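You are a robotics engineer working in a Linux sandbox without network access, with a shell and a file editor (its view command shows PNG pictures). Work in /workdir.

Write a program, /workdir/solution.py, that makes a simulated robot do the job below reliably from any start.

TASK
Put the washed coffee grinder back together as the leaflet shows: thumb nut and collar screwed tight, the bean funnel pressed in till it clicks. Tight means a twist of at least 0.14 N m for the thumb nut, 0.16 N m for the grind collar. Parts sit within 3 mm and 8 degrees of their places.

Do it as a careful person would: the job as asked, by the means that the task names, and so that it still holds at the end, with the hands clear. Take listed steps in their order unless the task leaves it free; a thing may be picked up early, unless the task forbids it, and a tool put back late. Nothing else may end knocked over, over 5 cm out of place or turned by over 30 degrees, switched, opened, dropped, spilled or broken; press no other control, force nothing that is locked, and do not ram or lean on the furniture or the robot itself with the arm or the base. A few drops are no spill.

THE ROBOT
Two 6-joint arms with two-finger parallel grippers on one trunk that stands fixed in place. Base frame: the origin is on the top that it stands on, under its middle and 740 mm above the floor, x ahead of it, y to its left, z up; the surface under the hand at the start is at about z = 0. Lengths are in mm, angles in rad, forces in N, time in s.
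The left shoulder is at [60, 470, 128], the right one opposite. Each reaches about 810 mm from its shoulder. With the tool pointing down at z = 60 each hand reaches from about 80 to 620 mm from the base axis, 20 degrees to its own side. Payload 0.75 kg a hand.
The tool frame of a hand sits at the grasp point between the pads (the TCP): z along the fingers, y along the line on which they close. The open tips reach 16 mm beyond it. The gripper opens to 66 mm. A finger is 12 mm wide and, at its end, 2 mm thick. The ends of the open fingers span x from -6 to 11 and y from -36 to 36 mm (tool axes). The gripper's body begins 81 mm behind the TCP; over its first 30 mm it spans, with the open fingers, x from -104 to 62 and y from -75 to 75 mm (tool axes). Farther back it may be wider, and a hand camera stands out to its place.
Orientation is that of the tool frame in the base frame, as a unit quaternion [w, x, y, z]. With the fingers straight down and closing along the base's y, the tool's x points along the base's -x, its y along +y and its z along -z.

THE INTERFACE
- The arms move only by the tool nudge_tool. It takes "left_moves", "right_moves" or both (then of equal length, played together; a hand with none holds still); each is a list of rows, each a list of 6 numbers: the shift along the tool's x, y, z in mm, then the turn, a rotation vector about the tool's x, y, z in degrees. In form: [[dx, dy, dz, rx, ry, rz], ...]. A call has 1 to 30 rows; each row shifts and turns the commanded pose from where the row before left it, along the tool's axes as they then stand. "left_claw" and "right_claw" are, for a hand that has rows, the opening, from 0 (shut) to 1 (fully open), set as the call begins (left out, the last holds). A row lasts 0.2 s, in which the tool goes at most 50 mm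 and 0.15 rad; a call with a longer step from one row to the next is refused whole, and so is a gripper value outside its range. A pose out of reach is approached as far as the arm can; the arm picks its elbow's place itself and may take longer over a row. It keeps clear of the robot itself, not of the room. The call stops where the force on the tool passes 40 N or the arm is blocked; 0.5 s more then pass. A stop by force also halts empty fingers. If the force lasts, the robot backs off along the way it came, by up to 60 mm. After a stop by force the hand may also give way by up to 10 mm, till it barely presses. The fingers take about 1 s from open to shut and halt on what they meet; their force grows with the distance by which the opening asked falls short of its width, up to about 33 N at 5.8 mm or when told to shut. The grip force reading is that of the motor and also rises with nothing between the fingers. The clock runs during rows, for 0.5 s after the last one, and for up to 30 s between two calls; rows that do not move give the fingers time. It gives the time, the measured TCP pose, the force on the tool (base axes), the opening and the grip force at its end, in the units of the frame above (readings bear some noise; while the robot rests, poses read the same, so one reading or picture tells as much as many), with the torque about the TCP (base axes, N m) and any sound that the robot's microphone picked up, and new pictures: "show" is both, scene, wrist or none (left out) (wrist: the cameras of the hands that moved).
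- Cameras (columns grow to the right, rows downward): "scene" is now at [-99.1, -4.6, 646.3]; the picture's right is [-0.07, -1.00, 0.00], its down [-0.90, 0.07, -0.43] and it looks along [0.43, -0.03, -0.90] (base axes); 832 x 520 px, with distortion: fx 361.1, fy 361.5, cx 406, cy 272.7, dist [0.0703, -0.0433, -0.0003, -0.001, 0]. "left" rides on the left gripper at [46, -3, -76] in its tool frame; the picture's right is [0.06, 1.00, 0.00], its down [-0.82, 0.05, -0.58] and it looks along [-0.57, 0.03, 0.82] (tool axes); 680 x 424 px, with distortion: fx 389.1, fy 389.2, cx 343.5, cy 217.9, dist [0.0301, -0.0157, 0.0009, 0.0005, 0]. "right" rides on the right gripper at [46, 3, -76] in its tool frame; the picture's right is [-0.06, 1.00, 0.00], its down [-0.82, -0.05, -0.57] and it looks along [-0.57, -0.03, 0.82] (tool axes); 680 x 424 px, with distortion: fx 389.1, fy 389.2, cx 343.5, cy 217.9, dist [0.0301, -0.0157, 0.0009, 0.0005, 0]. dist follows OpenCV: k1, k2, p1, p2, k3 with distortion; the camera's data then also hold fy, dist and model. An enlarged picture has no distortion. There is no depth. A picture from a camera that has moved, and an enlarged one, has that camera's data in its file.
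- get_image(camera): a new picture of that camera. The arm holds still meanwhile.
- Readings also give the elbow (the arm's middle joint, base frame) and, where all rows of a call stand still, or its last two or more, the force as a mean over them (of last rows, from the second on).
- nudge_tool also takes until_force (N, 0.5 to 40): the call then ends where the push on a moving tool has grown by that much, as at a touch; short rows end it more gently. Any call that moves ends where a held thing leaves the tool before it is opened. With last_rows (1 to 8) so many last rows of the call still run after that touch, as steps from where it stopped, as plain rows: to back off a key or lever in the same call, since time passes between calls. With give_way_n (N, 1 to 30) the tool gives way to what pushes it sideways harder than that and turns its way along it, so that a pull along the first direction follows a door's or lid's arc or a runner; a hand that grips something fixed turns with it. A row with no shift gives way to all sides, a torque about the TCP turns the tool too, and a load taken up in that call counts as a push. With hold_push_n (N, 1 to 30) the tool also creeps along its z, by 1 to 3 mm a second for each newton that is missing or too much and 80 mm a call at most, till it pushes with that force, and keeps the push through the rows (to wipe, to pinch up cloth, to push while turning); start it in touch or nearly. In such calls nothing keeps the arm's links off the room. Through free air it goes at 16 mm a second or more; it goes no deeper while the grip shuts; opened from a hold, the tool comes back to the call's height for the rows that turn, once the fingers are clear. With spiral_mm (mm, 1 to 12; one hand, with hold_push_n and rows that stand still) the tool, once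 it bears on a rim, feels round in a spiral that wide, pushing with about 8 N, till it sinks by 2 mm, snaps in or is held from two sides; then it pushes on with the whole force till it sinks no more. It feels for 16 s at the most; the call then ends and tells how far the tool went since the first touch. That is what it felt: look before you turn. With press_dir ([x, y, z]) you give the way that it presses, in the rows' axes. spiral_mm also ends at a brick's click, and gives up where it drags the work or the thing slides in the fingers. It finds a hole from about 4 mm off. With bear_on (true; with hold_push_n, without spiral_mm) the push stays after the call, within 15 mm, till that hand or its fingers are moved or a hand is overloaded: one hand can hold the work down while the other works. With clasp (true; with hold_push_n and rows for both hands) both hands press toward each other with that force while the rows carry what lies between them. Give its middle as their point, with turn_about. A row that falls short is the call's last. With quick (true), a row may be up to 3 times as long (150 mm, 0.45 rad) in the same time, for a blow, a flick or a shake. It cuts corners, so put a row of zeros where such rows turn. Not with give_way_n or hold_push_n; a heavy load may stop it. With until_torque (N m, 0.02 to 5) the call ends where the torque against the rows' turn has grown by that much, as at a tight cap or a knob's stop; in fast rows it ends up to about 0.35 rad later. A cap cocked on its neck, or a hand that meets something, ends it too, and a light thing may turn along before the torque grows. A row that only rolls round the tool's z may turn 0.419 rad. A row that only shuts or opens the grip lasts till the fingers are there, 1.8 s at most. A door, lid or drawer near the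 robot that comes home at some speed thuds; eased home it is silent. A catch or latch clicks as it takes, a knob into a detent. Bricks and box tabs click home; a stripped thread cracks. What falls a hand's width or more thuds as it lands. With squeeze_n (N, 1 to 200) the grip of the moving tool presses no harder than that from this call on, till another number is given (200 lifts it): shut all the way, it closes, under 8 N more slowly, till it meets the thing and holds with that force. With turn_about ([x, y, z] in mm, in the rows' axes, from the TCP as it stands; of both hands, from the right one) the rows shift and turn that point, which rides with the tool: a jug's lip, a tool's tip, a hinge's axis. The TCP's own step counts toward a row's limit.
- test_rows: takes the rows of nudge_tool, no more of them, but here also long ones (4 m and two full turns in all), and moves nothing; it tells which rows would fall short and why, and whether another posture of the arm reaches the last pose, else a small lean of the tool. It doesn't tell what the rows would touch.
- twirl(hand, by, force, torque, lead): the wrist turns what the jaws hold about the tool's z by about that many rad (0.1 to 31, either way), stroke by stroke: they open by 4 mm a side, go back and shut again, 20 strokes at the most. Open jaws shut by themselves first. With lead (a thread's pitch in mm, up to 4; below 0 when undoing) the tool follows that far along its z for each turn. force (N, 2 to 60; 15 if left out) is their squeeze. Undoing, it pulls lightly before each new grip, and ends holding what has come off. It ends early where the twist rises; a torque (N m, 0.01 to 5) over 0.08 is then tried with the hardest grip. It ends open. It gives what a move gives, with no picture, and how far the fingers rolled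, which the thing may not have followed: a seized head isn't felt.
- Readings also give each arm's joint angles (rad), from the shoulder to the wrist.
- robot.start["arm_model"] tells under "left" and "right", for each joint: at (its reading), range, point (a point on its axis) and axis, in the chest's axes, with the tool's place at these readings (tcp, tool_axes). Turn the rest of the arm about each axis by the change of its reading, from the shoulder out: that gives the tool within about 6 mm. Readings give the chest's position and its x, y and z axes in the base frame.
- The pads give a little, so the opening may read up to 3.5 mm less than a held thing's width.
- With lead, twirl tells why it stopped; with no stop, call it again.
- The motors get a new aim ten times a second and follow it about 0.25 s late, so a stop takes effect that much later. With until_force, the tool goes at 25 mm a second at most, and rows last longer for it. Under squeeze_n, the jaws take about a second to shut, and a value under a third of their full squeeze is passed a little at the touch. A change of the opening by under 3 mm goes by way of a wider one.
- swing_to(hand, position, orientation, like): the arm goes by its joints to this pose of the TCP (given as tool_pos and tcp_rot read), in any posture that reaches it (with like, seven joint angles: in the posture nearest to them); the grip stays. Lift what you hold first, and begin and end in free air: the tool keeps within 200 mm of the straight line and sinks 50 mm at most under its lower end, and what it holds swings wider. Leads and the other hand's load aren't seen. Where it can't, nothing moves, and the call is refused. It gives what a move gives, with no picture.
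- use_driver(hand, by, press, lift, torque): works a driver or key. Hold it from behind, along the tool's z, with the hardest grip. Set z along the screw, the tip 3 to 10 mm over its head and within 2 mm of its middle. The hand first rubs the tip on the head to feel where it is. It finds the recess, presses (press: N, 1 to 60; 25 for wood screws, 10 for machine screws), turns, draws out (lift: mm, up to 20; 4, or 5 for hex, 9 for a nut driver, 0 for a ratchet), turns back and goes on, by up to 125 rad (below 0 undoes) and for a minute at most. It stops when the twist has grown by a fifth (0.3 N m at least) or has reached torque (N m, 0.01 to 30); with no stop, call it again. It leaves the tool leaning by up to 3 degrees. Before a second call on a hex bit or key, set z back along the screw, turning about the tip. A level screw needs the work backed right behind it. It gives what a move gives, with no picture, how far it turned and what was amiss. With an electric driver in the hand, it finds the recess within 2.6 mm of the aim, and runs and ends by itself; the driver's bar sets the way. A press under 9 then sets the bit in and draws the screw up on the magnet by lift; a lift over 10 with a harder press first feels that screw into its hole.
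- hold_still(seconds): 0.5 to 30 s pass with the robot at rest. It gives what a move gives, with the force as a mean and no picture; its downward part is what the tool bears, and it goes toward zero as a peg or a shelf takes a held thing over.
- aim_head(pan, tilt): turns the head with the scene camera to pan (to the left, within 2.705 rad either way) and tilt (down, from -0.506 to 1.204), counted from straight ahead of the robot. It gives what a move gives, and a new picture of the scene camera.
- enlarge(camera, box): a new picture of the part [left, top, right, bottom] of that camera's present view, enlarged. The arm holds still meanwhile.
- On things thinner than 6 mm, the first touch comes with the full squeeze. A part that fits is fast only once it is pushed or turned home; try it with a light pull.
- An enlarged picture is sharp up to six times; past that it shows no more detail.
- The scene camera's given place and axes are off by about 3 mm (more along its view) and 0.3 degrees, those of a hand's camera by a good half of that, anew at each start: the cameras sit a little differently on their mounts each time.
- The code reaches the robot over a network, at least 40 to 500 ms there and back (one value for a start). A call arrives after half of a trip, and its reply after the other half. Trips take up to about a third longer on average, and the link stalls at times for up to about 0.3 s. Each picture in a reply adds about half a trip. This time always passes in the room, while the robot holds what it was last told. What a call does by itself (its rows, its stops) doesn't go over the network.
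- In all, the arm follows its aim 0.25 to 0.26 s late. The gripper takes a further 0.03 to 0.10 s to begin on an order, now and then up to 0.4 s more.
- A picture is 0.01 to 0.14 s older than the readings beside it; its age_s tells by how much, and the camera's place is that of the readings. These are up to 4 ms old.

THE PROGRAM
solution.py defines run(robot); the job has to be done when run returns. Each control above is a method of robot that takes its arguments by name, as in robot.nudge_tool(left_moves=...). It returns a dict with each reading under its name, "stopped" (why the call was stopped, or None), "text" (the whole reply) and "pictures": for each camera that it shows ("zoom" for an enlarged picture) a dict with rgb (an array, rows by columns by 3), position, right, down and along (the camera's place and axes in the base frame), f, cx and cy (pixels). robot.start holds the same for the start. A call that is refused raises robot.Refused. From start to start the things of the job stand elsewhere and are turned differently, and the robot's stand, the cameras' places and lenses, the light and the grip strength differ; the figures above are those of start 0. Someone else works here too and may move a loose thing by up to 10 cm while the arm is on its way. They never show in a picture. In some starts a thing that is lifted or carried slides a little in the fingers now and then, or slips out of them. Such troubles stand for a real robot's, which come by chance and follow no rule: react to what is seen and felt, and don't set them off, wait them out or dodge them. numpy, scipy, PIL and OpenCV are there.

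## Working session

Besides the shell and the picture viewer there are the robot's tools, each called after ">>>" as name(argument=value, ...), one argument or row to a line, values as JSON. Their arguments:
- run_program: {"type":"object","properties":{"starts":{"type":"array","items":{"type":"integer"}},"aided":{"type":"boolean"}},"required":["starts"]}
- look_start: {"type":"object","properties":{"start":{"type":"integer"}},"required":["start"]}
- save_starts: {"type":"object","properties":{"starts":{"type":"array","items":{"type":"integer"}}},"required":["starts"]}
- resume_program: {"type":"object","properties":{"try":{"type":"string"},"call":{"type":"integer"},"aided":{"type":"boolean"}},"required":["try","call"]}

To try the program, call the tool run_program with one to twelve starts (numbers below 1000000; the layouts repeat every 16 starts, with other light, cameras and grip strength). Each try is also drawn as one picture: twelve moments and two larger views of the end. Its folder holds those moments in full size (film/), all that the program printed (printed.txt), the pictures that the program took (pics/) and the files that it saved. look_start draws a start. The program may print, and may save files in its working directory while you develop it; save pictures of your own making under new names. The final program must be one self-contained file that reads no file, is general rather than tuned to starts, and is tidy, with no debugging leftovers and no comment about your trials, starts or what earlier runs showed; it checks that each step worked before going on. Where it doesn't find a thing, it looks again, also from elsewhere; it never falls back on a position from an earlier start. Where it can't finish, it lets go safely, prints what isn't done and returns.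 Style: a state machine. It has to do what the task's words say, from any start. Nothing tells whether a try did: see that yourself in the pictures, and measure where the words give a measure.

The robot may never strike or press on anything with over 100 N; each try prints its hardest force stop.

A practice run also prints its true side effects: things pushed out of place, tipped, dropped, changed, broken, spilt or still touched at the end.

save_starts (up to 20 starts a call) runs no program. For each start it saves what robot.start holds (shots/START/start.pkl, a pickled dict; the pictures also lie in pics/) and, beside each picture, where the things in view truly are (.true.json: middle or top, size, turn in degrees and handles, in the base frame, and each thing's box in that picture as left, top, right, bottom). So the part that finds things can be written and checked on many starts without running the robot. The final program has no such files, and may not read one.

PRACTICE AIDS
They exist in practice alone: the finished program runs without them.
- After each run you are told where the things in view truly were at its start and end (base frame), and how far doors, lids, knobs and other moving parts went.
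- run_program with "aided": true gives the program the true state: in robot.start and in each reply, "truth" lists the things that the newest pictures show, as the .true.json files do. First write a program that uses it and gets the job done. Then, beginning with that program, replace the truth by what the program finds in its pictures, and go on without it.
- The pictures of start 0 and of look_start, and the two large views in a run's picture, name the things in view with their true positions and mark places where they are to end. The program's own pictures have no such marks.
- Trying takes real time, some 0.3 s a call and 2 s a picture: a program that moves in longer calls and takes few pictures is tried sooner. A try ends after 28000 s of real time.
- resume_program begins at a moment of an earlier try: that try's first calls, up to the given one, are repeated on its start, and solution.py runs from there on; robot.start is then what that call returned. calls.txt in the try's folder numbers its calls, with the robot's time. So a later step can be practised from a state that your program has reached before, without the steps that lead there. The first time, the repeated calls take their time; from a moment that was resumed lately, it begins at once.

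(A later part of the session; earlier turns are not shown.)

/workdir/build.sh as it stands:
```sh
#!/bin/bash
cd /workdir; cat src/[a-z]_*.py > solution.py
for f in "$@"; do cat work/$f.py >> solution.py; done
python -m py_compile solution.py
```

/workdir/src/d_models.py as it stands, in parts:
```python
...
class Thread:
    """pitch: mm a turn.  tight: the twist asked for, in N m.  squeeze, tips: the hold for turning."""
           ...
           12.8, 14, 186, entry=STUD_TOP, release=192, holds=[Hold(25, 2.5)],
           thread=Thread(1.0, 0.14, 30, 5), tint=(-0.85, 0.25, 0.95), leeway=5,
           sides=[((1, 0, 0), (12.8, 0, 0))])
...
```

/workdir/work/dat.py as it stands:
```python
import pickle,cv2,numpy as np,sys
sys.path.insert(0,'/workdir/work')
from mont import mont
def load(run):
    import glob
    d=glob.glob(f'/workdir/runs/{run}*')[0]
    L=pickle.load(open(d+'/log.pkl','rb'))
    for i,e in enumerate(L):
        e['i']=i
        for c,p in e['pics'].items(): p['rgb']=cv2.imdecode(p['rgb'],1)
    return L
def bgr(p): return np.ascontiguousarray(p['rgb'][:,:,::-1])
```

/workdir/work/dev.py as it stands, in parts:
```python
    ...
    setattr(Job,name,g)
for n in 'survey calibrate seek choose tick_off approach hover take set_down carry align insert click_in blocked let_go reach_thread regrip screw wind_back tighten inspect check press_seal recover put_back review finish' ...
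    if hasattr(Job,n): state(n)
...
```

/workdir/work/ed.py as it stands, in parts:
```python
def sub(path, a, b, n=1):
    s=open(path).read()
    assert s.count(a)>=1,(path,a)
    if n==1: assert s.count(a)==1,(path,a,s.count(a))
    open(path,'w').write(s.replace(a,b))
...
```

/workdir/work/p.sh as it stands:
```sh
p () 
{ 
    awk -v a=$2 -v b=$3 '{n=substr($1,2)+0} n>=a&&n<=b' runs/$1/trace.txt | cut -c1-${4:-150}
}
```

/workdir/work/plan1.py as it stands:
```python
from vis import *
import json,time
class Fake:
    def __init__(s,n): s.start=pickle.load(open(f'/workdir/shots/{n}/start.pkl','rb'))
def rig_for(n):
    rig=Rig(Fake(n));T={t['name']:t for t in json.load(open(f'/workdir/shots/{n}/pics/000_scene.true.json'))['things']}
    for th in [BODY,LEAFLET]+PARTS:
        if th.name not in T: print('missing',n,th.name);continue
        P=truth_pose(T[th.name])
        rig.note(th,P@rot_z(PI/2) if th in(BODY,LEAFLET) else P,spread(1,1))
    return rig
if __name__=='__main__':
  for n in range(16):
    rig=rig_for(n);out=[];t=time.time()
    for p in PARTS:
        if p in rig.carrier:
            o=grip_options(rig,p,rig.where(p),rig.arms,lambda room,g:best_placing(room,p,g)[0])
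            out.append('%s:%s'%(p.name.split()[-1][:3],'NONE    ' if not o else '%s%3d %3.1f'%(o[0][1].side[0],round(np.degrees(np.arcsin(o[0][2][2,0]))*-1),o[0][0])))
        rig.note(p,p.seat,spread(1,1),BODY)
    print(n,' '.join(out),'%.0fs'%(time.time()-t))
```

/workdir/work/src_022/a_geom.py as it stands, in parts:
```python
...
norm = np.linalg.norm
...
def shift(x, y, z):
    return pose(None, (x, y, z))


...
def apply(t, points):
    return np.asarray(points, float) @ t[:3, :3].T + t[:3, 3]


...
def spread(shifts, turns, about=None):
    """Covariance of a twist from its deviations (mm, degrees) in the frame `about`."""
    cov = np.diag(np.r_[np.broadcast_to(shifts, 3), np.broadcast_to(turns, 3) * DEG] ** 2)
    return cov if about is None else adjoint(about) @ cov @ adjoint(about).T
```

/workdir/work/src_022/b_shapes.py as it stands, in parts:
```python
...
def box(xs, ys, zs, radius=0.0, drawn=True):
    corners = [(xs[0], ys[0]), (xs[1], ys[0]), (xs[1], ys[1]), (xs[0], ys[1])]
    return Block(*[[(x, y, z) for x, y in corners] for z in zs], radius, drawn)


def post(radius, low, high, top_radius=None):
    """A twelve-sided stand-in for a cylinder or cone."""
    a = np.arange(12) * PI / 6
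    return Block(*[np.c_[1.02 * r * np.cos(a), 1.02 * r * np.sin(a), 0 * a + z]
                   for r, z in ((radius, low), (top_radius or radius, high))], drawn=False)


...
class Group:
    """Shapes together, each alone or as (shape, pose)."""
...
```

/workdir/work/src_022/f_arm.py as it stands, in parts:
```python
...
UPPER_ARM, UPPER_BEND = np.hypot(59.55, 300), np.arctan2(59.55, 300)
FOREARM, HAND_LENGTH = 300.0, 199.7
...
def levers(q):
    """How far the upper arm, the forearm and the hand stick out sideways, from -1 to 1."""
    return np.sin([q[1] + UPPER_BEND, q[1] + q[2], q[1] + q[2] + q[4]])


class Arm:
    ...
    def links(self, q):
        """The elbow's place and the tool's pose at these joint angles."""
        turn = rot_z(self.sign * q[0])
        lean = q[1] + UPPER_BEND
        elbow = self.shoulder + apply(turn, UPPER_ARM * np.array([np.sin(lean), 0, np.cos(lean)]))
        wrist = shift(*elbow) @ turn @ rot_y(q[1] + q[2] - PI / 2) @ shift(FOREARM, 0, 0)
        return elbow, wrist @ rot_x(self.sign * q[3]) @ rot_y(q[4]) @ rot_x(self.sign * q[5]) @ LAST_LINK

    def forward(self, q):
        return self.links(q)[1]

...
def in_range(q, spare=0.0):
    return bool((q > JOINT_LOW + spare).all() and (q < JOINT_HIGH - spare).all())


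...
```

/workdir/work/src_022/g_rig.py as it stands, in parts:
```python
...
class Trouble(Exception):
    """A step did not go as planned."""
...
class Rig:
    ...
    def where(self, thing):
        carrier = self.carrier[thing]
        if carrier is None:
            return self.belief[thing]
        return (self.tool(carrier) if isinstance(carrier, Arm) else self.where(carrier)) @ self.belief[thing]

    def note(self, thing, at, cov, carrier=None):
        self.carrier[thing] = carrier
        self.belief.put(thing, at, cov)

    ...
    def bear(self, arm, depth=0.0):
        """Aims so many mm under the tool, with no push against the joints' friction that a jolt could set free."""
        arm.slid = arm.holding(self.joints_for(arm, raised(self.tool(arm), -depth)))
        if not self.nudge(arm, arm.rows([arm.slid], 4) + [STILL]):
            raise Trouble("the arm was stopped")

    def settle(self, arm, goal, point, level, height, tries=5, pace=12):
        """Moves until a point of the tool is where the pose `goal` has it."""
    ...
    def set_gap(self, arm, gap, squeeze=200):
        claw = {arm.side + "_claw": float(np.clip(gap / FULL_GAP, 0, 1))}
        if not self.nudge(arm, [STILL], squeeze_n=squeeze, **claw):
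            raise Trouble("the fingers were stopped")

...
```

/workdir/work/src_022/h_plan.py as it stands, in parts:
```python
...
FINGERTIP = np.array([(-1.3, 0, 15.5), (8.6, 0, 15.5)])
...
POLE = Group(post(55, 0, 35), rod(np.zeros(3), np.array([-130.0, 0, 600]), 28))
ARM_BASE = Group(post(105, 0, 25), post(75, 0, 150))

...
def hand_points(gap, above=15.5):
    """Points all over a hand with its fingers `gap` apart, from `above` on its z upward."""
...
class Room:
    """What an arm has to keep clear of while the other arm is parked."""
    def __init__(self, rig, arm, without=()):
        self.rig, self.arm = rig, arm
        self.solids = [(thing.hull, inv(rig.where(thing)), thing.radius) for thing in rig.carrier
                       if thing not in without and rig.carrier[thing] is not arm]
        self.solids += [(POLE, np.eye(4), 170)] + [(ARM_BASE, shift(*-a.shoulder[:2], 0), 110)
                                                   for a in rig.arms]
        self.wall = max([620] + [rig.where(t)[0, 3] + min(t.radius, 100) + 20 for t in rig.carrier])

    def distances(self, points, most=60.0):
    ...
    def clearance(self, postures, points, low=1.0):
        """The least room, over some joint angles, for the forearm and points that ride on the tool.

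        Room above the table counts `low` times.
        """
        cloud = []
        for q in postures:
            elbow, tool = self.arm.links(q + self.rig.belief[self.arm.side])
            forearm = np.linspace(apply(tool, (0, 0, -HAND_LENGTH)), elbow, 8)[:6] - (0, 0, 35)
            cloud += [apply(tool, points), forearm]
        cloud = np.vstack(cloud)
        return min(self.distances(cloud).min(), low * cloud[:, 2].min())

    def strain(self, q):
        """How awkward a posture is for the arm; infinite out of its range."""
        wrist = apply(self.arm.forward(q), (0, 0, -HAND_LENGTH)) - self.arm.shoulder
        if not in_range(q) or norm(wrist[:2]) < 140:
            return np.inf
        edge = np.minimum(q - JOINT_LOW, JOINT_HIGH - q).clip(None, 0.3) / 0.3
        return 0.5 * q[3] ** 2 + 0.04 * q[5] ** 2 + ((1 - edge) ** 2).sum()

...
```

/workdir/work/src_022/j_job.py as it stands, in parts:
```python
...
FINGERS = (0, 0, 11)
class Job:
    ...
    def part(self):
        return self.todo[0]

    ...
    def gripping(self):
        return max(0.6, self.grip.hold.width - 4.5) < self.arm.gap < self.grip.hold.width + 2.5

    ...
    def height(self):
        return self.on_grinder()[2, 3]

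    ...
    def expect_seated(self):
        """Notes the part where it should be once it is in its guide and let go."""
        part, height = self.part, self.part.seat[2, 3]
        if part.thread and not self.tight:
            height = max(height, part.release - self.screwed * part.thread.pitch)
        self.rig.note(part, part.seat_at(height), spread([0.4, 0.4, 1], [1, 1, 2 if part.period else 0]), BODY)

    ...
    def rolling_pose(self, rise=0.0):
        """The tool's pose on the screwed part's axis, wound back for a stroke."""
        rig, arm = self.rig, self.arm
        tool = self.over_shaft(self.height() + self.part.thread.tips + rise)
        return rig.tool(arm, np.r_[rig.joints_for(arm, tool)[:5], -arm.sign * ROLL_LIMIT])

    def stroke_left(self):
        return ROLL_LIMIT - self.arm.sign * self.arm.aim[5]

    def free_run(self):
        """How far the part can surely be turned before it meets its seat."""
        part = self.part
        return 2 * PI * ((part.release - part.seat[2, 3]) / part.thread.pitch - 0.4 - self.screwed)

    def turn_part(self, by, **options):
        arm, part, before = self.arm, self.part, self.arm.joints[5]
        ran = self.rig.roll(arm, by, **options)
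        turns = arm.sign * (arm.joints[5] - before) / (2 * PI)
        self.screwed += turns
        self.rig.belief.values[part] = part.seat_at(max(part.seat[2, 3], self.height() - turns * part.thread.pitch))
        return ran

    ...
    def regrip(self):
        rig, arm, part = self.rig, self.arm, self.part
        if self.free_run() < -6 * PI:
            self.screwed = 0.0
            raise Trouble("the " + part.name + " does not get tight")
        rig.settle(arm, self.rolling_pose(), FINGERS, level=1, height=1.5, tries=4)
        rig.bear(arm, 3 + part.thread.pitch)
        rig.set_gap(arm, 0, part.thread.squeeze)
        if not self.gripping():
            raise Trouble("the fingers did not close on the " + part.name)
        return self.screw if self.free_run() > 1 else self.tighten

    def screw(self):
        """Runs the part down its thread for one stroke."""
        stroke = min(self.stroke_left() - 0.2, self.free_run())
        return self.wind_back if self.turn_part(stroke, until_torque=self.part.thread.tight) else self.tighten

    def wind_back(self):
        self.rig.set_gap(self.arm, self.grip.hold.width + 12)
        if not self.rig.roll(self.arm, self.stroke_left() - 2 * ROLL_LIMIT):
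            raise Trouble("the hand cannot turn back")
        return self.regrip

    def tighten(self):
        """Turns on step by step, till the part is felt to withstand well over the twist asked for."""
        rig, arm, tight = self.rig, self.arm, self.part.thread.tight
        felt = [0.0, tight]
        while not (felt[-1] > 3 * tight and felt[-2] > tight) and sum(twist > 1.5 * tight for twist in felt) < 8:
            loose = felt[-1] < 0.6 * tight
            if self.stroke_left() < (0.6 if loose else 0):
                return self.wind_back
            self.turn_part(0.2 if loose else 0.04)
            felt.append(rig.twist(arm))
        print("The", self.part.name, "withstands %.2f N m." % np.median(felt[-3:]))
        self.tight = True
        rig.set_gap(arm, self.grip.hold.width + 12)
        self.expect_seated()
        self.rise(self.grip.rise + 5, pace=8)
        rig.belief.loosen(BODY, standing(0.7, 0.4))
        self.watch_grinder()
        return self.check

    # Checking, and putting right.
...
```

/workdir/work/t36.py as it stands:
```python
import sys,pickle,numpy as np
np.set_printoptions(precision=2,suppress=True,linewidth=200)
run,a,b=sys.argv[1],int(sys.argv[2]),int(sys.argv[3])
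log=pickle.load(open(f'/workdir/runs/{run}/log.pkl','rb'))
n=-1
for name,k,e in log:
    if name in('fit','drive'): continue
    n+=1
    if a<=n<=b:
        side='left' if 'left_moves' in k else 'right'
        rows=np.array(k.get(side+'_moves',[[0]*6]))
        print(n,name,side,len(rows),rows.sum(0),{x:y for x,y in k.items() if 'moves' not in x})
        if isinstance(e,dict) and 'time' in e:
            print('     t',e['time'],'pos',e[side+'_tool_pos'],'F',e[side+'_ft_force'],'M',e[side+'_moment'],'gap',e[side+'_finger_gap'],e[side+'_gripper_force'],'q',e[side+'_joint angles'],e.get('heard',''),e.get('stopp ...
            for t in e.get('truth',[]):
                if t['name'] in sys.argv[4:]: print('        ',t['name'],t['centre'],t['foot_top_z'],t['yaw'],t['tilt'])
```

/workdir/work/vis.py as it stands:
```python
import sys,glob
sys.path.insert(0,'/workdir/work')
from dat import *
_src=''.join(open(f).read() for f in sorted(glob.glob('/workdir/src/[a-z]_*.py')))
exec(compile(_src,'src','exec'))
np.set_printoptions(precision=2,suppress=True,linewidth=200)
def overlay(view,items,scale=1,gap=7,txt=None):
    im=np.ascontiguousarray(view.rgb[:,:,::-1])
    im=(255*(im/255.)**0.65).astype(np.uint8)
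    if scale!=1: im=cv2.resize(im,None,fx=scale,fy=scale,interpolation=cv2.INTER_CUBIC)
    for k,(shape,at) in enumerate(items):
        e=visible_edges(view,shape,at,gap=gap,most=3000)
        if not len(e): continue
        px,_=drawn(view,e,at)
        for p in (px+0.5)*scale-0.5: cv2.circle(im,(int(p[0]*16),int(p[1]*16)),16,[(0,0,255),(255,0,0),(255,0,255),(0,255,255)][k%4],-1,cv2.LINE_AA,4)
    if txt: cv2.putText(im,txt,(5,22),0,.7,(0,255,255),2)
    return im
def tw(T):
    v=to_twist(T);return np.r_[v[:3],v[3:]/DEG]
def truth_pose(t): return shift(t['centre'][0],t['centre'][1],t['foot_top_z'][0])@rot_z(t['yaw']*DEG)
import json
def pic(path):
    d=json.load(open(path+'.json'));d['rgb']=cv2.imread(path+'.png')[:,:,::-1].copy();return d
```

```bash
cd /workdir && grep -c "leant\|touched\|bumped" runs/01[3-9]*/trace.txt runs/022*/trace.txt | grep -v ":0"; grep -ho "!! {'[^:]*:" runs/01[3-9]*/trace.txt runs/022*/trace.txt | sed -E 's/[0-9]+/N/g' | sort | uniq -c; source work/p.sh; p 022_start83 475 560 150 | grep -v " fit "; python work/t36.py 022_start83 467 471 | cut -c1-200
```

```text
runs/022_start83/trace.txt:16
     62 !! {'heard':
      6 !! {'left hand out of reach, approached as far as the arm can':
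      3 !! {'right hand out of reach, approached as far as the arm can':
     45 !! {'stopped':
    202 !! {'stops so far':
     16 !! {'the left forearm leant on something, up to N N':
#475 1124s    !! {'the left forearm leant on something, up to 10 N': ''}
#476 1127s    !! {'the left forearm leant on something, up to 10 N': ''}
#477 1130s    !! {'the left forearm leant on something, up to 11 N': ''}
#478 1134s    !! {'the left forearm leant on something, up to 13 N': ''}
#479 1136s    !! {'the left forearm leant on something, up to 13 N': ''}
#480 1140s    !! {'the left forearm leant on something, up to 12 N': ''}
#480 1140s    bear 0 z 73.5 F [0.1, 4.1, -0.2] M [-0.25, 0.03, -0.02] gap 32.0
#481 1141s    !! {'the left forearm leant on something, up to 6 N': ''}
#481 1141s    gap 0 -> 0.0 25.9 z 73.2
#481 1141s TROUBLE take the fingers did not close on the finger guard
#481 1141s    TRUTH finger guard [178.9 -90. ] [0.0, 55.0] yaw -164.0 tilt 0 | body [225.0, 40.0, 99.0] -90.0 0
#481 1141s -- recover
#482 1143s    !! {'the left forearm leant on something, up to 5 N': ''}
#482 1143s    gap 22 -> 22.1 0.1 z 73.3
#483 1146s    !! {'the left forearm leant on something, up to 4 N': ''}
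#483 1146s -- choose
#483 1146s -- survey
#491 1153s    missing [] True
#491 1153s -- calibrate
#491 1153s -- seek
#491 1153s -- choose
#491 1153s ===== finger guard left at [437.9 -51.9  -0. ] tilt 0 lean 24 skew [0. 0. 0.] rest None
#491 1153s -- approach
#492 1167s    gap 32.0 -> 32.0 0.0 z 296.3
#494 1174s -- hover
#496 1177s -- take
#502 1189s    bear 0 z 61.9 F [-7.2, 9.2, -2.8] M [-0.12, -0.06, 0.01] gap 32.0
#503 1191s    gap 0 -> 12.2 33.2 z 62.1
#505 1194s -- carry
#508 1208s -- align
#510 1209s    sighted [  4.4  -2.3 299.7] doubt 0.39
#510 1209s    TRUTH finger guard [ 5.9 -2. ] [297.0, 352.0] yaw -149.0 tilt 0 | body [225.0, 40.0, 99.0] -90.0 0
#514 1219s    sighted [ -0.5  -0.8 246.1] doubt 0.39
#514 1219s    TRUTH finger guard [-0.1 -1. ] [246.0, 302.0] yaw -150.0 tilt 0 | body [225.0, 40.0, 99.0] -90.0 0
#516 1223s    aligned [  0.1  -0.3 241.1]
#516 1223s -- insert
#517 1225s    push 2 [  0.7  -0.2 234.9] F [5.6, -11.1, 5.4] M [0.2, 0.13, -0.03] gap 11.9
#518 1227s    push 2 [ -0.6  -0.  227.7] F [6.7, -11.8, 5.6] M [0.19, 0.16, 0.0] gap 11.9
#518 1227s -- click_in
#519 1229s    push 2 [ -0.3  -0.3 225.7] F [3.6, -11.3, 5.9] M [0.24, 0.02, 0.04] gap 11.9
#520 1231s    !! {'heard': 'snap'}
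#520 1231s    push 2 [ -0.1  -0.3 224.9] F [3.4, -8.3, 6.3] M [0.17, 0.09, -0.02] gap 11.9
#520 1231s -- let_go
#521 1232s    bear 0 z 287.6 F [1.6, -4.3, 1.8] M [0.21, 0.0, 0.07] gap 11.9
#522 1233s    gap 24 -> 24.1 0.1 z 287.7
#523 1236s -- check
#524 1237s    seated finger guard [ 0.  -0.1  0.3] tilt 0.2
#524 1237s    TRUTH finger guard [-0.1  0. ] [225.0, 280.0] yaw -150.0 tilt 0 | body [225.0, 40.0, 99.0] -90.0 0
#524 1237s -- tick_off
#524 1237s -- choose
#524 1237s ===== funnel lid left at [ 198.1 -147.8   -0. ] tilt 0 lean 24 skew [0. 0. 0.] rest None
#524 1237s -- approach
#525 1240s    gap 39.0 -> 39.1 0.1 z 317.3
#527 1248s -- hover
#529 1252s -- take
#534 1261s    bear 0 z 31.3 F [0.9, -6.6, -1.6] M [-0.25, 0.04, -0.02] gap 39.1
#535 1263s    gap 0 -> 20.4 33.3 z 31.7
#537 1266s -- carry
#540 1281s -- align
#542 1282s    sighted [  1.8   1.2 305.3] doubt 0.80
#542 1282s    TRUTH funnel lid [0.9 1. ] [306.0, 337.0] yaw -124.0 tilt 0 | body [225.0, 40.0, 99.0] -90.0 0
#546 1289s    sighted [ -2.   -0.5 295.1] doubt 0.79
#546 1289s    TRUTH funnel lid [-2.1 -1. ] [296.0, 327.0] yaw -124.0 tilt 0 | body [225.0, 40.0, 99.0] -90.0 0
#549 1296s    aligned [ -0.5   0.2 290.3]
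#549 1296s -- insert
#550 1298s    push 2 [  0.6  -0.4 282.4] F [5.9, -12.0, 6.3] M [0.28, 0.02, 0.07] gap 20.4
#550 1298s -- let_go
#551 1299s    bear 0 z 314.3 F [1.1, -3.4, 0.4] M [0.06, -0.08, 0.12] gap 20.4
#552 1301s    gap 31 -> 31.3 0.1 z 314.1
#553 1303s -- check
#555 1304s    seated funnel lid [ 0.2 -0.5  0.5] tilt 0.5
#555 1304s    TRUTH funnel lid [ 0.9 -1. ] [278.0, 309.0] yaw -124.0 tilt 0 | body [225.0, 40.0, 99.0] -90.0 0
#555 1304s -- tick_off
#555 1304s -- choose
#555 1304s -- finish
467 nudge_tool left 1 [0. 0. 0. 0. 0. 0.] {'show': 'wrist'}
     t 1103.9 pos [423.3, 134.0, 171.1] F [-7.7, 6.4, -2.2] M [0.16, 0.18, -0.05] gap 32.0 0.1 q [0.658, 0.328, 0.0, 1.347, 0.232, 1.26, -1.042]  
468 nudge_tool left 10 [-135.71  -52.09  131.74  -18.06   -1.55  -41.47] {}
     t 1107.3 pos [453.5, -39.5, 84.0] F [-6.4, 14.4, 1.5] M [0.07, 0.33, 0.0] gap 32.0 0.1 q [0.97, 0.859, 0.0, 0.759, -0.202, 1.129, 0.175]  
469 nudge_tool left 1 [0. 0. 0. 0. 0. 0.] {'show': 'wrist'}
     t 1108.5 pos [453.7, -39.7, 84.2] F [-4.8, 13.2, 0.9] M [0.06, 0.27, 0.01] gap 32.0 0.0 q [0.97, 0.86, 0.0, 0.757, -0.202, 1.129, 0.175]  
470 nudge_tool left 9 [ 4.35 -1.92  3.66 -0.1   0.37  0.25] {}
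     t 1111.7 pos [448.8, -42.7, 77.7] F [4.4, -2.6, 4.3] M [0.09, 0.26, 0.05] gap 32.0 0.0 q [0.981, 0.862, 0.0, 0.777, -0.216, 1.112, 0.187] pop 
471 nudge_tool left 7 [-2.52 -1.34 -3.9   0.05 -0.41  0.27] {}
     t 1114.1 pos [446.9, -43.5, 79.0] F [-7.2, 15.5, -1.1] M [-0.14, -0.04, -0.05] gap 32.0 0.1 q [0.984, 0.86, 0.0, 0.773, -0.215, 1.119, 0.187]  
```

```bash
cd /workdir && ls runs/022_start83/film runs/022_start83/pics | tr '\n' ' '; cat work/plan4.py; cat work/sh.py | head -30
```

```text
runs/022_start83/film: 00_0s.png 01_65s.png 02_104s.png 03_160s.png 04_231s.png 05_320s.png 06_493s.png 07_682s.png 08_887s.png 09_1038s.png 10_1153s.png 11_1311s.png  runs/022_start83/pics: 000_left.json 000_left.png 000_right.json 000_right.png 000_scene.json 000_scene.png 004_scene.json 004_scene.png 005_zoom.json 005_zoom.png 006_zoom.json 006_zoom.png 007_zoom.json 007_zoom.png 008_zoom.json 008_zoom.png 009_zoom.json 009_zoom.png 010_zoom.json 010_zoom.png 013_left.json 013_left.png 017_left.json 017_left.png 021_right.json 021_right.png 026_right.json 026_right.png 030_right.json 030_right.png 033_right.json 033_right.png 035_right.json 035_right.png 044_right.json 044_right.png 045_zoom.json 045_zoom.png 050_right.json 050_right.png 054_right.json 054_right.png 064_right.json 064_right.png 069_left.json 069_left.png 072_left.json 072_left.png 079_left.json 079_left.png 080_zoom.json 080_zoom.png 083_left.json 083_left.png 086_left.json 086_left.png 102_left.json 102_left.png 105_left.json 105_left.png 108_left.json 108_left.png 114_left.json 114_left.png 116_zoom.json 116_zoom.png 118_left.json 118_left.png 122_left.json 122_left.png 132_left.json 132_left.png 135_left.json 135_left.png 138_left.json 138_left.png 147_left.json 147_left.png 148_zoom.json 148_zoom.png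 150_left.json 150_left.png 152_left.json 152_left.png 163_left.json 163_left.png 167_left.json 167_left.png 169_left.json 169_left.png 179_left.json 179_left.png 180_zoom.json 180_zoom.png 182_left.json 182_left.png 186_left.json 186_left.png 201_left.json 201_left.png 276_zoom.json 276_zoom.png 277_left.json 277_left.png 281_right.json 281_right.png 283_right.json 283_right.png 295_right.json 295_right.png 299_right.json 299_right.png 304_right.json 304_right.png 308_left.json 308_left.png 310_left.json 310_left.png 317_left.json 317_left.png 318_zoom.json 318_zoom.png 321_left.json 321_left.png 324_left.json 324_left.png 332_left.json 332_left.png 335_left.json 335_left.png 337_left.json 337_left.png 343_left.json 343_left.png 344_zoom.json 344_zoom.png 347_left.json 347_left.png 349_left.json 349_left.png 357_left.json 357_left.png 413_zoom.json 413_zoom.png 414_left.json 414_left.png 417_left.json 417_left.png 419_left.json 419_left.png 425_left.json 425_left.png 426_zoom.json 426_zoom.png 428_left.json 428_left.png 432_left.json 432_left.png 441_left.json 441_left.png 445_left.json 445_left.png 449_right.json 449_right.png 452_right.json 452_right.png 460_right.json 460_right.png 461_zoom.json 461_zoom.png 463_right.json 463_right.png 464_zoom.json 464_zoom.png 467_right.json 467_right.png 468_zoom.json 468_zoom.png 479_right.json 479_right.png 482_right.json 482_right.png 484_right.json 484_right.png 490_right.json 490_right.png 492_right.json 492_right.png 497_right.json 497_right.png 502_left.json 502_left.png 504_left.json 504_left.png 510_scene.json 510_scene.png 511_zoom.json 511_zoom.png 512_zoom.json 512_zoom.png 513_zoom.json 513_zoom.png 514_zoom.json 514_zoom.png 515_zoom.json 515_zoom.png 516_zoom.json 516_zoom.png 518_left.json 518_left.png 520_left.json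 520_left.png 537_scene.json 537_scene.png 538_zoom.json 538_zoom.png 539_zoom.json 539_zoom.png 540_zoom.json 540_zoom.png 541_zoom.json 541_zoom.png 542_zoom.json 542_zoom.png 543_zoom.json 543_zoom.png 546_left.json 546_left.png 548_left.json 548_left.png 557_left.json 557_left.png 558_zoom.json 558_zoom.png 561_left.json 561_left.png 562_zoom.json 562_zoom.png 567_left.json 567_left.png 577_left.json 577_left.png 580_left.json 580_left.png 582_left.json 582_left.png 590_left.json 590_left.png 591_zoom.json 591_zoom.png 595_left.json 595_left.png 596_zoom.json 596_zoom.png 599_left.json 599_left.png 600_zoom.json 600_zoom.png 608_left.json 608_left.png 609_zoom.json 609_zoom.png from plan1 import *
for k in map(int,sys.argv[1:]):
    rig=rig_for(k);out=[]
    for p in PARTS:
        if p in rig.carrier:
            o=Planner(rig,p).options(1.2)
            out.append('NONE' if not o else '%s%d/%.1f%s'%(o[0][1].side[0],round(o[0][2].lean/DEG),o[0][0],'' if o[0][3] is None else '>'))
        else: out.append('-')
        rig.note(p,p.seat,spread(1,1),BODY)
    print(k,' '.join('%-9s'%x for x in out),flush=True)
from rep import *
# usage: sh.py run n [n...]  -> pics/o.png with the fits at these calls
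R=Replay(sys.argv[1]);ims=[]
for n in map(int,sys.argv[2:]):
    F=[f for f in R.fits() if f['n']==n]
    for sm in dict.fromkeys(f['sum'] for f in F):
        G=[f for f in F if f['sum']==sm];v=R.view(G[-1]);best={}
        for f in G:
            if f['name']!='fingers' and (f['name'] not in best or f['support']>best[f['name']]['support']): best[f['name']]=f
        im=None
        for k,f in enumerate(best.values()):
            v.pose=f['cam'];o=overlay(v,[(Group(),np.eye(4))]*k+[(THINGS[f['name']].shape,f['pose'])],gap=9)
            base=overlay(v,[]);im=o if im is None else np.where((o!=base).any(2)[...,None],o,im)
        if im is not None:
            im=cv2.resize(im,(680,424));cv2.putText(im,str(n),(5,22),0,.7,(0,255,255),2);ims.append(im)
while len(ims)%2: ims.append(0*ims[0])
cv2.imwrite('/workdir/pics/o.png',np.vstack([np.hstack(ims[i:i+2]) for i in range(0,len(ims),2)]))
```

```bash
cd /workdir/work && cat plan1.py | head -30; cat > t39.py <<'EOF'
from plan1 import *
rig=rig_for(3)
for p in PARTS[:9]: rig.note(p,p.seat,spread(1,1),BODY)
arm=rig.arms[0]
for q in ([0.97,0.86,0.757,-0.202,1.129,0.175],[0.981,0.862,0.777,-0.216,1.112,0.187]):
    q=np.array(q);room=Room(rig,arm,[GUARD])
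    elbow,tool=arm.links(q);wrist=apply(tool,(0,0,-HAND_LENGTH))
    pts=np.linspace(wrist,elbow,31)
    print(wrist,elbow,'model',room.clearance([q],hand_points(32),low=25))
    print(np.round(room.distances(pts,200)))
    print(np.round(pts[room.distances(pts,200).argmin()]))
rig=rig_for(11);arm=rig.arms[0];room=Room(rig,arm,[CONE])
for q in ([0.747,-0.208,2.538,0.206,1.164,-2.639],[0.749,-0.148,2.557,0.216,1.087,-2.667]):
    q=np.array(q);pts=apply(arm.forward(q),hand_points(46));d=room.distances(pts);print(d.min(),hand_points(46)[d.argmin()],pts[d.argmin()])
EOF
python t39.py
```

```text
from vis import *
import json,time
class Fake:
    def __init__(s,n): s.start=pickle.load(open(f'/workdir/shots/{n}/start.pkl','rb'))
def rig_for(n):
    rig=Rig(Fake(n));T={t['name']:t for t in json.load(open(f'/workdir/shots/{n}/pics/000_scene.true.json'))['things']}
    for th in [BODY,LEAFLET]+PARTS:
        if th.name not in T: print('missing',n,th.name);continue
        P=truth_pose(T[th.name])
        rig.note(th,P@rot_z(PI/2) if th in(BODY,LEAFLET) else P,spread(1,1))
    return rig
if __name__=='__main__':
  for n in range(16):
    rig=rig_for(n);out=[];t=time.time()
    for p in PARTS:
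        if p in rig.carrier:
            o=grip_options(rig,p,rig.where(p),rig.arms,lambda room,g:best_placing(room,p,g)[0])
            out.append('%s:%s'%(p.name.split()[-1][:3],'NONE    ' if not o else '%s%3d %3.1f'%(o[0][1].side[0],round(np.degrees(np.arcsin(o[0][2][2,0]))*-1),o[0][0])))
        rig.note(p,p.seat,spread(1,1),BODY)
    print(n,' '.join(out),'%.0fs'%(time.time()-t))
[379.71   3.33 264.75] [210.3  250.53 278.6 ] model 18.331088271747916
[ 48.  42.  36.  30.  24.  20.  17.  14.  11.  12.  12.  13.  13.  14.  15.  19.  24.  29.  33.  38.  42.  47.  53.  60.  67.  74.  81.  88.  94. 101. 108.]
[335.  69. 268.]
[374.51  -0.09 257.62] [208.04 248.64 278.07] model 18.726499325180882
[ 50.  44.  34.  31.  25.  20.  17.  14.  11.   8.   8.   9.  10.  11.  15.  19.  24.  28.  33.  37.  42.  47.  54.  61.  67.  74.  81.  87.  94. 101. 107.]
[325.  75. 264.]
22.62462129828512 [ -4.8  -29.3    5.38] [140.16 372.17  40.81]
20.567658181958706 [-11.8  -37.9  -14.88] [143.31 378.4   45.57]
```

View /workdir/runs/022_start83/film/10_1153s.png

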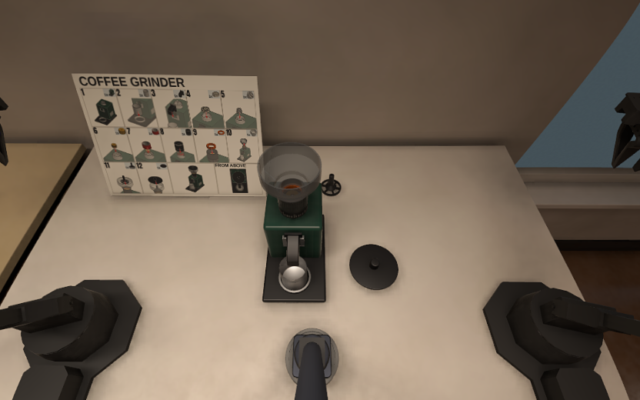

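```bash
cd /workdir && cat work/ed.py && cat > /tmp/e.py <<'EOF'
from ed import *
sub(H,'''ARM_BASE = Group(post(105, 0, 25), post(75, 0, 150))''','''ARM_BASE = Group(box((-105, 105), (-105, 105), (0, 40)), post(75, 0, 150))''')
sub(H,'''(ARM_BASE, shift(*-a.shoulder[:2], 0), 110)''','''(ARM_BASE, shift(*-a.shoulder[:2], 0), 150)''')
sub(H,'''        cloud = []
        for q in postures:
            elbow, tool = self.arm.links(q + self.rig.belief[self.arm.side])
            forearm = np.linspace(apply(tool, (0, 0, -HAND_LENGTH)), elbow, 8)[:6] - (0, 0, 35)
            cloud += [apply(tool, points), forearm]
        cloud = np.vstack(cloud)
        return min(self.distances(cloud).min(), low * cloud[:, 2].min())
''','''        links = [self.arm.links(q + self.rig.belief[self.arm.side]) for q in postures]
        hand = np.vstack([apply(tool, points) for _, tool in links])
        forearm = np.vstack([np.linspace(apply(tool, (0, 0, -HAND_LENGTH)), elbow, 10) for elbow, tool in links])
        return min(self.distances(hand).min(), self.distances(forearm, 90).min() - 32, low * hand[:, 2].min())
''')
sub(H,'''        wrist = apply(self.arm.forward(q), (0, 0, -HAND_LENGTH)) - self.arm.shoulder
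        if not in_range(q) or norm(wrist[:2]) < 140:
''','''        if not in_range(q) or levers(q) @ (UPPER_ARM, FOREARM, 0) < 140:
''')
sub(D,'thread=Thread(1.0, 0.14, 30, 5)','thread=Thread(1.0, 0.14, 30, 5.5)')
sub(J,'''        rig.settle(arm, self.rolling_pose(), FINGERS, level=1, height=1.5, tries=4)
        rig.bear(arm, 3 + part.thread.pitch)
        rig.set_gap(arm, 0, part.thread.squeeze)
        if not self.gripping():
            raise Trouble("the fingers did not close on the " + part.name)
        return self.screw if self.free_run() > 1 else self.tighten
''','''        rig.settle(arm, self.rolling_pose(), FINGERS, level=1, height=1.5, tries=4)
        if not self.screwed:
            rig.bear(arm)
        rig.set_gap(arm, 0, part.thread.squeeze)
        if not self.gripping():
            raise Trouble("the fingers did not close on the " + part.name)
        rig.bear(arm, part.thread.pitch + 1 if self.screwed else 7)
        if not self.holds_only_part():
            return self.slacken
        self.attempts = 0
        return self.catch_thread if not self.screwed else self.screw if self.free_run() > 1 else self.tighten

    def hand_height(self):
        return apply(self.rig.tool(self.arm), FINGERTIP[0])[2]

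    def holds_only_part(self):
        """Whether the fingertips are well on the part, and clear of what is under it."""
        return 1.5 < self.hand_height() - self.height() < self.part.height - 4

    def slacken(self):
        self.attempts += 1
        if self.attempts > 5:
            raise Trouble("the fingers get no good hold on the " + self.part.name)
        return self.wind_back

    def catch_thread(self):
        """Turns the part while bearing on it; it misses its thread if the hand drifts upward."""
        for push in (10, 13, 0):
            before = self.hand_height()
            ran = self.turn_part(1.3, until_torque=self.part.thread.tight)
            if self.hand_height() < before + 0.6:
                return self.screw if ran else self.tighten
            self.screwed = 0.0
            self.expect_seated()
            self.rig.bear(self.arm, push)
        return self.slacken
''')
sub(J,'''            if self.stroke_left() < (0.6 if loose else 0):
                return self.wind_back
''','''            if self.stroke_left() < (0.6 if loose else 0) or not self.holds_only_part():
                return self.wind_back
''')
EOF
PYTHONPATH=work python /tmp/e.py; sed -i "s/ regrip screw wind_back/ regrip slacken catch_thread screw wind_back/" work/dev.py; ./build.sh dev; cd work; (python plan4.py 0 1 2 3 4 5 6 7 > o1.txt &  python plan4.py 8 9 10 11 12 13 14 15 > o2.txt; wait); cat o1.txt o2.txt
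```

```text
def sub(path, a, b, n=1):
    s=open(path).read()
    assert s.count(a)>=1,(path,a)
    if n==1: assert s.count(a)==1,(path,a,s.count(a))
    open(path,'w').write(s.replace(a,b))
J='/workdir/src/j_job.py';G='/workdir/src/g_rig.py';H='/workdir/src/h_plan.py';D='/workdir/src/d_models.py';I='/workdir/src/i_find.py';C='/workdir/src/c_fit.py';F='/workdir/src/f_arm.py';B='/workdir/src/b_shapes.py';A='/workdir/src/a_geom.py';E='/workdir/src/e_belief.py'
0 l16/0.4   l-10/0.9  r16/0.4   l24/0.5   l24/1.1   r32/2.1   l24/0.6   l24/0.8   r24/0.8   r40/2.7   r32/1.5  
1 r16/0.4   r24/3.1>  l16/0.3   l16/0.5   l16/0.2   l16/0.5   l16/0.9   l16/0.3   l32/1.0   r8/2.2>   r0/2.0>  
2 l16/0.4   l-10/1.6> l8/0.1    l8/0.1    l8/0.1    l8/0.2    l8/0.1    l8/0.0    l24/0.4   r0/1.8>   r0/1.6>  
3 r16/0.4   l0/0.5    l0/0.0    l0/0.0    l0/0.0    r48/3.4>  l8/0.1    l0/0.1    r24/0.8   r16/1.9>  l24/0.5  
missing 4 leaflet
4 r16/0.4   l0/0.7    l24/0.5   l24/0.8   l16/0.7   l24/0.8   l24/0.6   l24/0.8   l32/0.8   r0/3.5>   r48/2.3  
5 r16/0.4   l8/1.0    l8/0.1    l8/0.5    NONE      l8/0.1    l8/0.1    l8/0.1    l32/0.9   r0/2.0>   r40/1.6  
missing 6 leaflet
6 r16/0.4   r24/1.0   r16/0.3   l0/1.4>   l0/1.4>   l0/1.6>   l40/1.7   l0/1.5>   r24/0.5   r40/2.7   r32/1.2  
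missing 7 leaflet
7 r16/0.4   l0/1.4>   l0/1.4>   l0/1.4>   l0/1.4>   r32/1.4   r24/0.4   l0/1.5>   r24/0.5   r32/2.0   r32/1.2  
8 r24/1.0   l24/1.9>  l0/1.4>   r16/0.2   r16/0.2   l0/1.6>   r16/0.5   l0/1.5>   r24/0.5   r32/2.0   r32/1.2  
9 l16/0.4   l8/0.2    l8/0.1    l0/0.9    l16/0.2   l8/0.1    l8/0.0    l8/0.1    r0/1.4>   r0/1.8>   r0/1.6>  
10 l16/0.4   l8/0.3    l16/0.2   l16/0.3   l16/0.3   l16/0.2   l16/0.2   l16/0.2   r40/1.4   l32/1.3   r0/2.0>  
11 r16/0.4   l0/1.4>   l24/0.8   l-10/1.8> r16/0.2   l32/1.1   r32/0.9   l32/1.1   r16/0.2   r24/0.8   r24/0.6  
12 l16/0.4   l0/1.4>   r8/0.1    l0/1.3>   l32/1.1   l0/1.4>   l0/1.4>   l0/1.3>   r16/0.3   r32/1.2   r24/0.8  
13 r16/0.4   r48/3.9>  r16/0.3   l8/1.5>   l16/1.5>  l-10/1.9> l0/1.6>   r32/1.0   r24/0.5   r32/2.0   r32/1.2  
missing 14 leaflet
14 r16/0.4   l0/0.3    l-10/2.1> l24/0.8   l16/0.7   l24/0.7   l24/0.5   l24/1.1   r40/1.9   r0/3.5>   r48/2.3  
15 r16/0.4   l8/0.2    l16/0.3   l16/0.3   r16/0.2   l24/1.0   r16/0.7   l16/0.4   r24/0.4   r32/1.3   r32/1.1  
```

```bash
cd /workdir/work && head -12 vis.py; cat > t40.py <<'EOF'
from plan1 import *
for k in range(16):
    rig=rig_for(k)
    for p in PARTS:
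        if p in rig.carrier:
            for a in rig.arms:
                d=(rig.where(p)[:3,3]-a.shoulder)[:2]
                if norm(d)<200+p.radius: print(k,p.name,a.side,d.round(),round(norm(d)-p.radius))
EOF
python t40.py | grep -v missing
```

```text
import sys,glob
sys.path.insert(0,'/workdir/work')
from dat import *
_src=''.join(open(f).read() for f in sorted(glob.glob('/workdir/src/[a-z]_*.py')))
exec(compile(_src,'src','exec'))
np.set_printoptions(precision=2,suppress=True,linewidth=200)
def overlay(view,items,scale=1,gap=7,txt=None):
    im=np.ascontiguousarray(view.rgb[:,:,::-1])
    im=(255*(im/255.)**0.65).astype(np.uint8)
    if scale!=1: im=cv2.resize(im,None,fx=scale,fy=scale,interpolation=cv2.INTER_CUBIC)
    for k,(shape,at) in enumerate(items):
        e=visible_edges(view,shape,at,gap=gap,most=3000)
0 thumb nut left [  46. -147.] 141
1 ring burr left [182. -44.] 162
2 grounds chute left [147.  -3.] 115
2 sweeper wheel left [  -9. -198.] 177
3 sweeper wheel left [   4. -170.] 149
3 silicone seal left [158. -59.] 144
3 finger guard right [143. 155.] 181
4 cone burr left [ 115. -148.] 173
5 thumb nut left [  76. -112.] 123
5 silicone seal left [204. -34.] 182
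5 finger guard right [107. 176.] 176
9 grounds chute left [ 121. -189.] 192
9 cone burr left [135. -80.] 142
9 ring burr left [200. -34.] 178
11 dosing cup right [122. 169.] 179
11 cone burr left [  80. -130.] 138
11 finger guard right [160.  72.] 146
12 silicone seal left [  93. -167.] 166
14 silicone seal left [ 116. -124.] 145
```

View /workdir/shots/5/pics/000_scene.png

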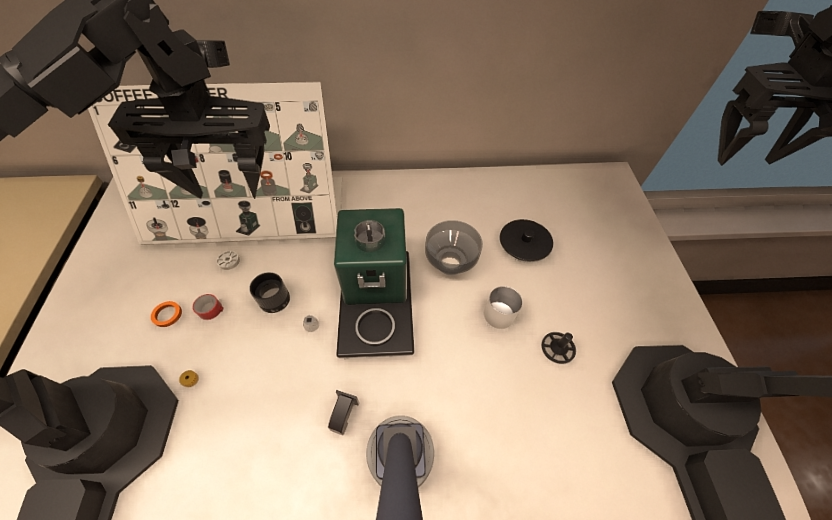

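```bash
cd /workdir/work && cat > t41.py <<'EOF'
from plan1 import *
rig=rig_for(5);arms={a.side:a for a in rig.arms}
def feats(arm,q,gap):
    P=hand_points(round(gap));pts=apply(arm.forward(q),P)-arm.shoulder*(1,1,0)
    r=norm(pts[:,:2],axis=1);out=[]
    for lo,hi in((0,30),(30,60),(60,100),(100,140),(140,180),(180,230)):
        m=(pts[:,2]>lo)&(pts[:,2]<=hi);out.append(r[m].min() if m.any() else 999)
    return np.round(out)
rows=[]
for run in sorted(glob.glob('/workdir/runs/01[3-9]_*')+glob.glob('/workdir/runs/022*')):
    try: L=pickle.load(open(run+'/log.pkl','rb'))
    except Exception: continue
    best=None
    for n,k,r in L:
        if n=='nudge_tool' and isinstance(r,dict) and 'time' in r:
            s='left' if 'left_moves' in k else 'right';q=np.delete(r[s+'_joint angles'],2)
            if norm((r[s+'_tool_pos']-arms[s].shoulder)[:2])<190 and r[s+'_tool_pos'][2]<60:
                f=feats(arms[s],q,r[s+'_finger_gap']);bad=any("robot's body" in str(v) for kk,v in r.items() if 'out of reach' in kk)
                if bad: print('BAD',run[-11:],q,f)
                elif best is None or f[2:].min()<best[0]: best=(f[2:].min(),q,f)
    if best: print('   ',run[-11:],best[1],best[2])
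EOF
python t41.py
```

```text
    013_start32 [ 1.53 -0.19  2.56 -0.16  1.14  2.69] [126. 121. 117. 116.  92.  98.]
    013_start34 [ 0.01 -0.43  2.6   0.02  1.12  0.05] [999. 138. 134.  98. 100. 145.]
    013_start36 [ 1.17 -0.48  2.71 -0.34  0.81  1.18] [191. 152. 123. 106. 104. 118.]
    014_start35 [ 0.28 -0.42  2.62 -0.13  0.96 -0.05] [999. 158. 146. 110. 110. 146.]
    014_start37 [ 1.   -0.25  2.55 -0.01  1.19 -0.04] [999. 127. 132. 106. 111. 163.]
    014_start41 [ 0.53 -0.46  2.66 -0.07  0.96  0.53] [999. 138. 124. 100. 101. 127.]
    014_start43 [ 0.75 -0.23  2.54  0.21  1.19 -2.65] [163. 130. 123. 118. 102. 106.]
    014_start46 [ 1.1  -0.21  2.5  -0.31  1.14  2.4 ] [999. 164. 155. 120. 123. 151.]
    017_start33 [ 0.17 -0.48  2.67  0.1   0.81 -0.35] [999. 171. 149. 113. 110. 131.]
    018_start48 [ 1.53 -0.18  2.56 -0.16  1.13  2.69] [125. 120. 116. 116.  92.  98.]
    018_start49 [ 0.16 -0.48  2.67  0.12  0.81 -0.42] [999. 167. 146. 110. 136. 130.]
    018_start50 [ 0.   -0.42  2.59  0.02  1.11  0.05] [999. 139. 136.  99. 101. 145.]
    018_start51 [ 0.29 -0.36  2.64 -0.13  0.9  -0.04] [157. 151. 139. 110. 118. 150.]
    018_start52 [ 0.67 -0.5   2.71  0.32  0.79 -1.32] [999. 146. 116.  96. 107. 118.]
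    018_start53 [ 0.99 -0.23  2.56 -0.    1.16 -0.04] [128. 129. 134. 106. 111. 176.]
    018_start57 [ 0.55 -0.35  2.71 -0.07  0.8   0.54] [138. 128. 102. 103. 129. 129.]
BAD 018_start59 [ 0.75 -0.2   2.54  0.21  1.15 -2.63] [128. 122. 118. 115. 104. 108.]
BAD 018_start59 [ 0.75 -0.15  2.56  0.22  1.09 -2.67] [128. 122. 118. 121. 104. 114.]
    018_start59 [ 0.75 -0.19  2.54  0.21  1.15 -2.64] [128. 121. 116. 115. 104. 108.]
    019_start62 [ 1.09 -0.29  2.63 -0.3   0.89  1.88] [161. 146. 141. 105. 155. 156.]
    019_start64 [ 1.53 -0.12  2.58 -0.18  1.04  2.72] [127. 122. 119.  91.  97. 104.]
    019_start65 [ 0.17 -0.38  2.7   0.12  0.7  -0.36] [176. 161. 117. 113. 142. 137.]
    019_start66 [ 0.   -0.33  2.64  0.02  0.97  0.05] [140. 139. 131. 100. 147. 152.]
    019_start67 [ 0.3  -0.4   2.62 -0.14  0.95 -0.02] [999. 158. 143. 111. 111. 149.]
    019_start68 [ 1.13 -0.15  2.55 -0.25  0.94  2.39] [153. 143. 136. 125. 148. 149.]
    019_start69 [ 1.   -0.15  2.59 -0.01  1.05 -0.04] [128. 133. 133. 107. 164. 177.]
    022_start73 [ 0.55 -0.36  2.71 -0.07  0.81  0.54] [136. 127. 101. 101. 127. 128.]
BAD 022_start75 [ 0.75 -0.21  2.54  0.21  1.16 -2.64] [129. 125. 118. 116. 104. 108.]
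    022_start75 [ 1.06 -0.48  2.68 -0.06  0.94  0.43] [999. 140. 126.  96.  96. 125.]
    022_start78 [ 1.17 -0.26  2.63 -0.46  0.94  2.07] [166. 149. 129. 107. 132. 158.]
    022_start80 [ 1.54 -0.19  2.56 -0.16  1.14  2.7 ] [125. 120. 116. 115.  92.  97.]
    022_start81 [-0.05 -0.51  2.72  0.38  0.8  -1.26] [999. 146. 113. 105. 101. 115.]
    022_start82 [ 0.   -0.34  2.65  0.02  0.96  0.05] [140. 139. 131.  99. 146. 151.]
    022_start83 [ 0.23 -0.37  2.66  0.02  0.81 -1.  ] [163. 147. 130. 106. 138. 136.]
```

```bash
cd /workdir/work && sed -i 's/r=norm(pts\[:,:2\],axis=1)/r=np.abs(pts[:,:2]).max(1)/' t41.py && python t41.py
```

```text
    013_start32 [ 1.53 -0.19  2.56 -0.16  1.13  2.69] [123. 119. 115. 114.  76.  85.]
    013_start34 [ 0.01 -0.43  2.6   0.02  1.12  0.05] [999. 137. 133.  98. 100. 143.]
    013_start36 [ 1.17 -0.48  2.71 -0.34  0.81  1.18] [158. 114.  95.  84.  81. 108.]
    014_start35 [ 0.3  -0.35  2.65 -0.14  0.88 -0.03] [153. 142. 126. 108. 135. 135.]
    014_start37 [ 1.   -0.25  2.55 -0.01  1.19 -0.04] [999.  97.  97.  81.  86. 123.]
    014_start41 [ 0.56 -0.46  2.67 -0.06  0.95  0.56] [131. 124. 111.  77.  77. 111.]
    014_start43 [ 0.75 -0.21  2.53  0.21  1.18 -2.64] [103.  95.  85.  86. 102. 104.]
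    014_start46 [ 1.1  -0.21  2.5  -0.31  1.14  2.4 ] [999. 117. 112. 106. 110. 112.]
    017_start33 [ 0.17 -0.48  2.67  0.1   0.81 -0.35] [999. 152. 132. 110. 108. 124.]
    018_start48 [ 1.53 -0.12  2.58 -0.17  1.04  2.71] [121. 118. 115.  76.  85.  94.]
    018_start49 [ 0.16 -0.48  2.67  0.12  0.81 -0.42] [999. 149. 123. 109. 113. 124.]
    018_start50 [ 0.   -0.42  2.59  0.02  1.11  0.05] [999. 139. 134.  99. 101. 144.]
    018_start51 [ 0.29 -0.36  2.64 -0.13  0.9  -0.04] [153. 142. 126. 108. 118. 136.]
    018_start52 [ 0.64 -0.31  2.56  0.29  1.   -2.25] [999. 113. 106.  83.  85. 117.]
    018_start53 [ 0.99 -0.23  2.56 -0.    1.16 -0.04] [ 94.  94.  97.  81.  86. 133.]
    018_start57 [ 0.55 -0.45  2.66 -0.07  0.96  0.54] [999. 128. 114.  80.  79. 114.]
BAD 018_start59 [ 0.75 -0.2   2.54  0.21  1.15 -2.63] [101.  90.  84.  84. 102. 104.]
BAD 018_start59 [ 0.75 -0.15  2.56  0.22  1.09 -2.67] [ 99.  88.  86.  98. 101. 106.]
    018_start59 [ 0.82 -0.28  2.55 -0.38  1.14  2.35] [999. 129. 106.  79.  79. 118.]
    019_start62 [ 1.09 -0.32  2.62 -0.29  0.9   1.88] [122. 114. 113.  80.  77. 124.]
    019_start64 [ 1.53 -0.12  2.58 -0.17  1.05  2.72] [120. 117. 115.  76.  85.  94.]
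    019_start65 [ 0.17 -0.48  2.65  0.11  0.85 -0.34] [999. 161. 137. 112. 110. 129.]
    019_start66 [ 0.   -0.33  2.64  0.02  0.97  0.05] [139. 137. 128. 100. 145. 151.]
    019_start67 [ 0.3  -0.4   2.62 -0.14  0.95 -0.02] [999. 153. 133. 108. 108. 135.]
    019_start68 [ 1.13 -0.15  2.55 -0.25  0.94  2.39] [127. 120. 114. 106. 115. 125.]
    019_start69 [ 1.   -0.15  2.59 -0.01  1.05 -0.04] [ 94.  98.  98.  82. 123. 134.]
    022_start73 [ 0.55 -0.36  2.71 -0.07  0.81  0.54] [126. 119.  79.  78. 113. 112.]
BAD 022_start75 [ 0.75 -0.21  2.54  0.21  1.16 -2.64] [102.  94.  85.  85. 101. 103.]
    022_start75 [ 0.82 -0.28  2.55 -0.38  1.13  2.34] [999. 129. 106.  80.  81. 118.]
    022_start78 [ 1.17 -0.27  2.63 -0.46  0.94  2.07] [120. 119. 116.  79.  80. 115.]
    022_start80 [ 1.54 -0.19  2.56 -0.16  1.14  2.7 ] [124. 120. 116. 115.  77.  85.]
    022_start81 [-0.05 -0.51  2.72  0.38  0.8  -1.26] [999. 135. 107.  94.  91. 115.]
    022_start82 [ 0.   -0.34  2.65  0.02  0.96  0.05] [139. 136. 127.  99. 144. 149.]
    022_start83 [ 0.23 -0.33  2.69  0.03  0.73 -1.  ] [152. 134.  95.  94. 135. 133.]
```

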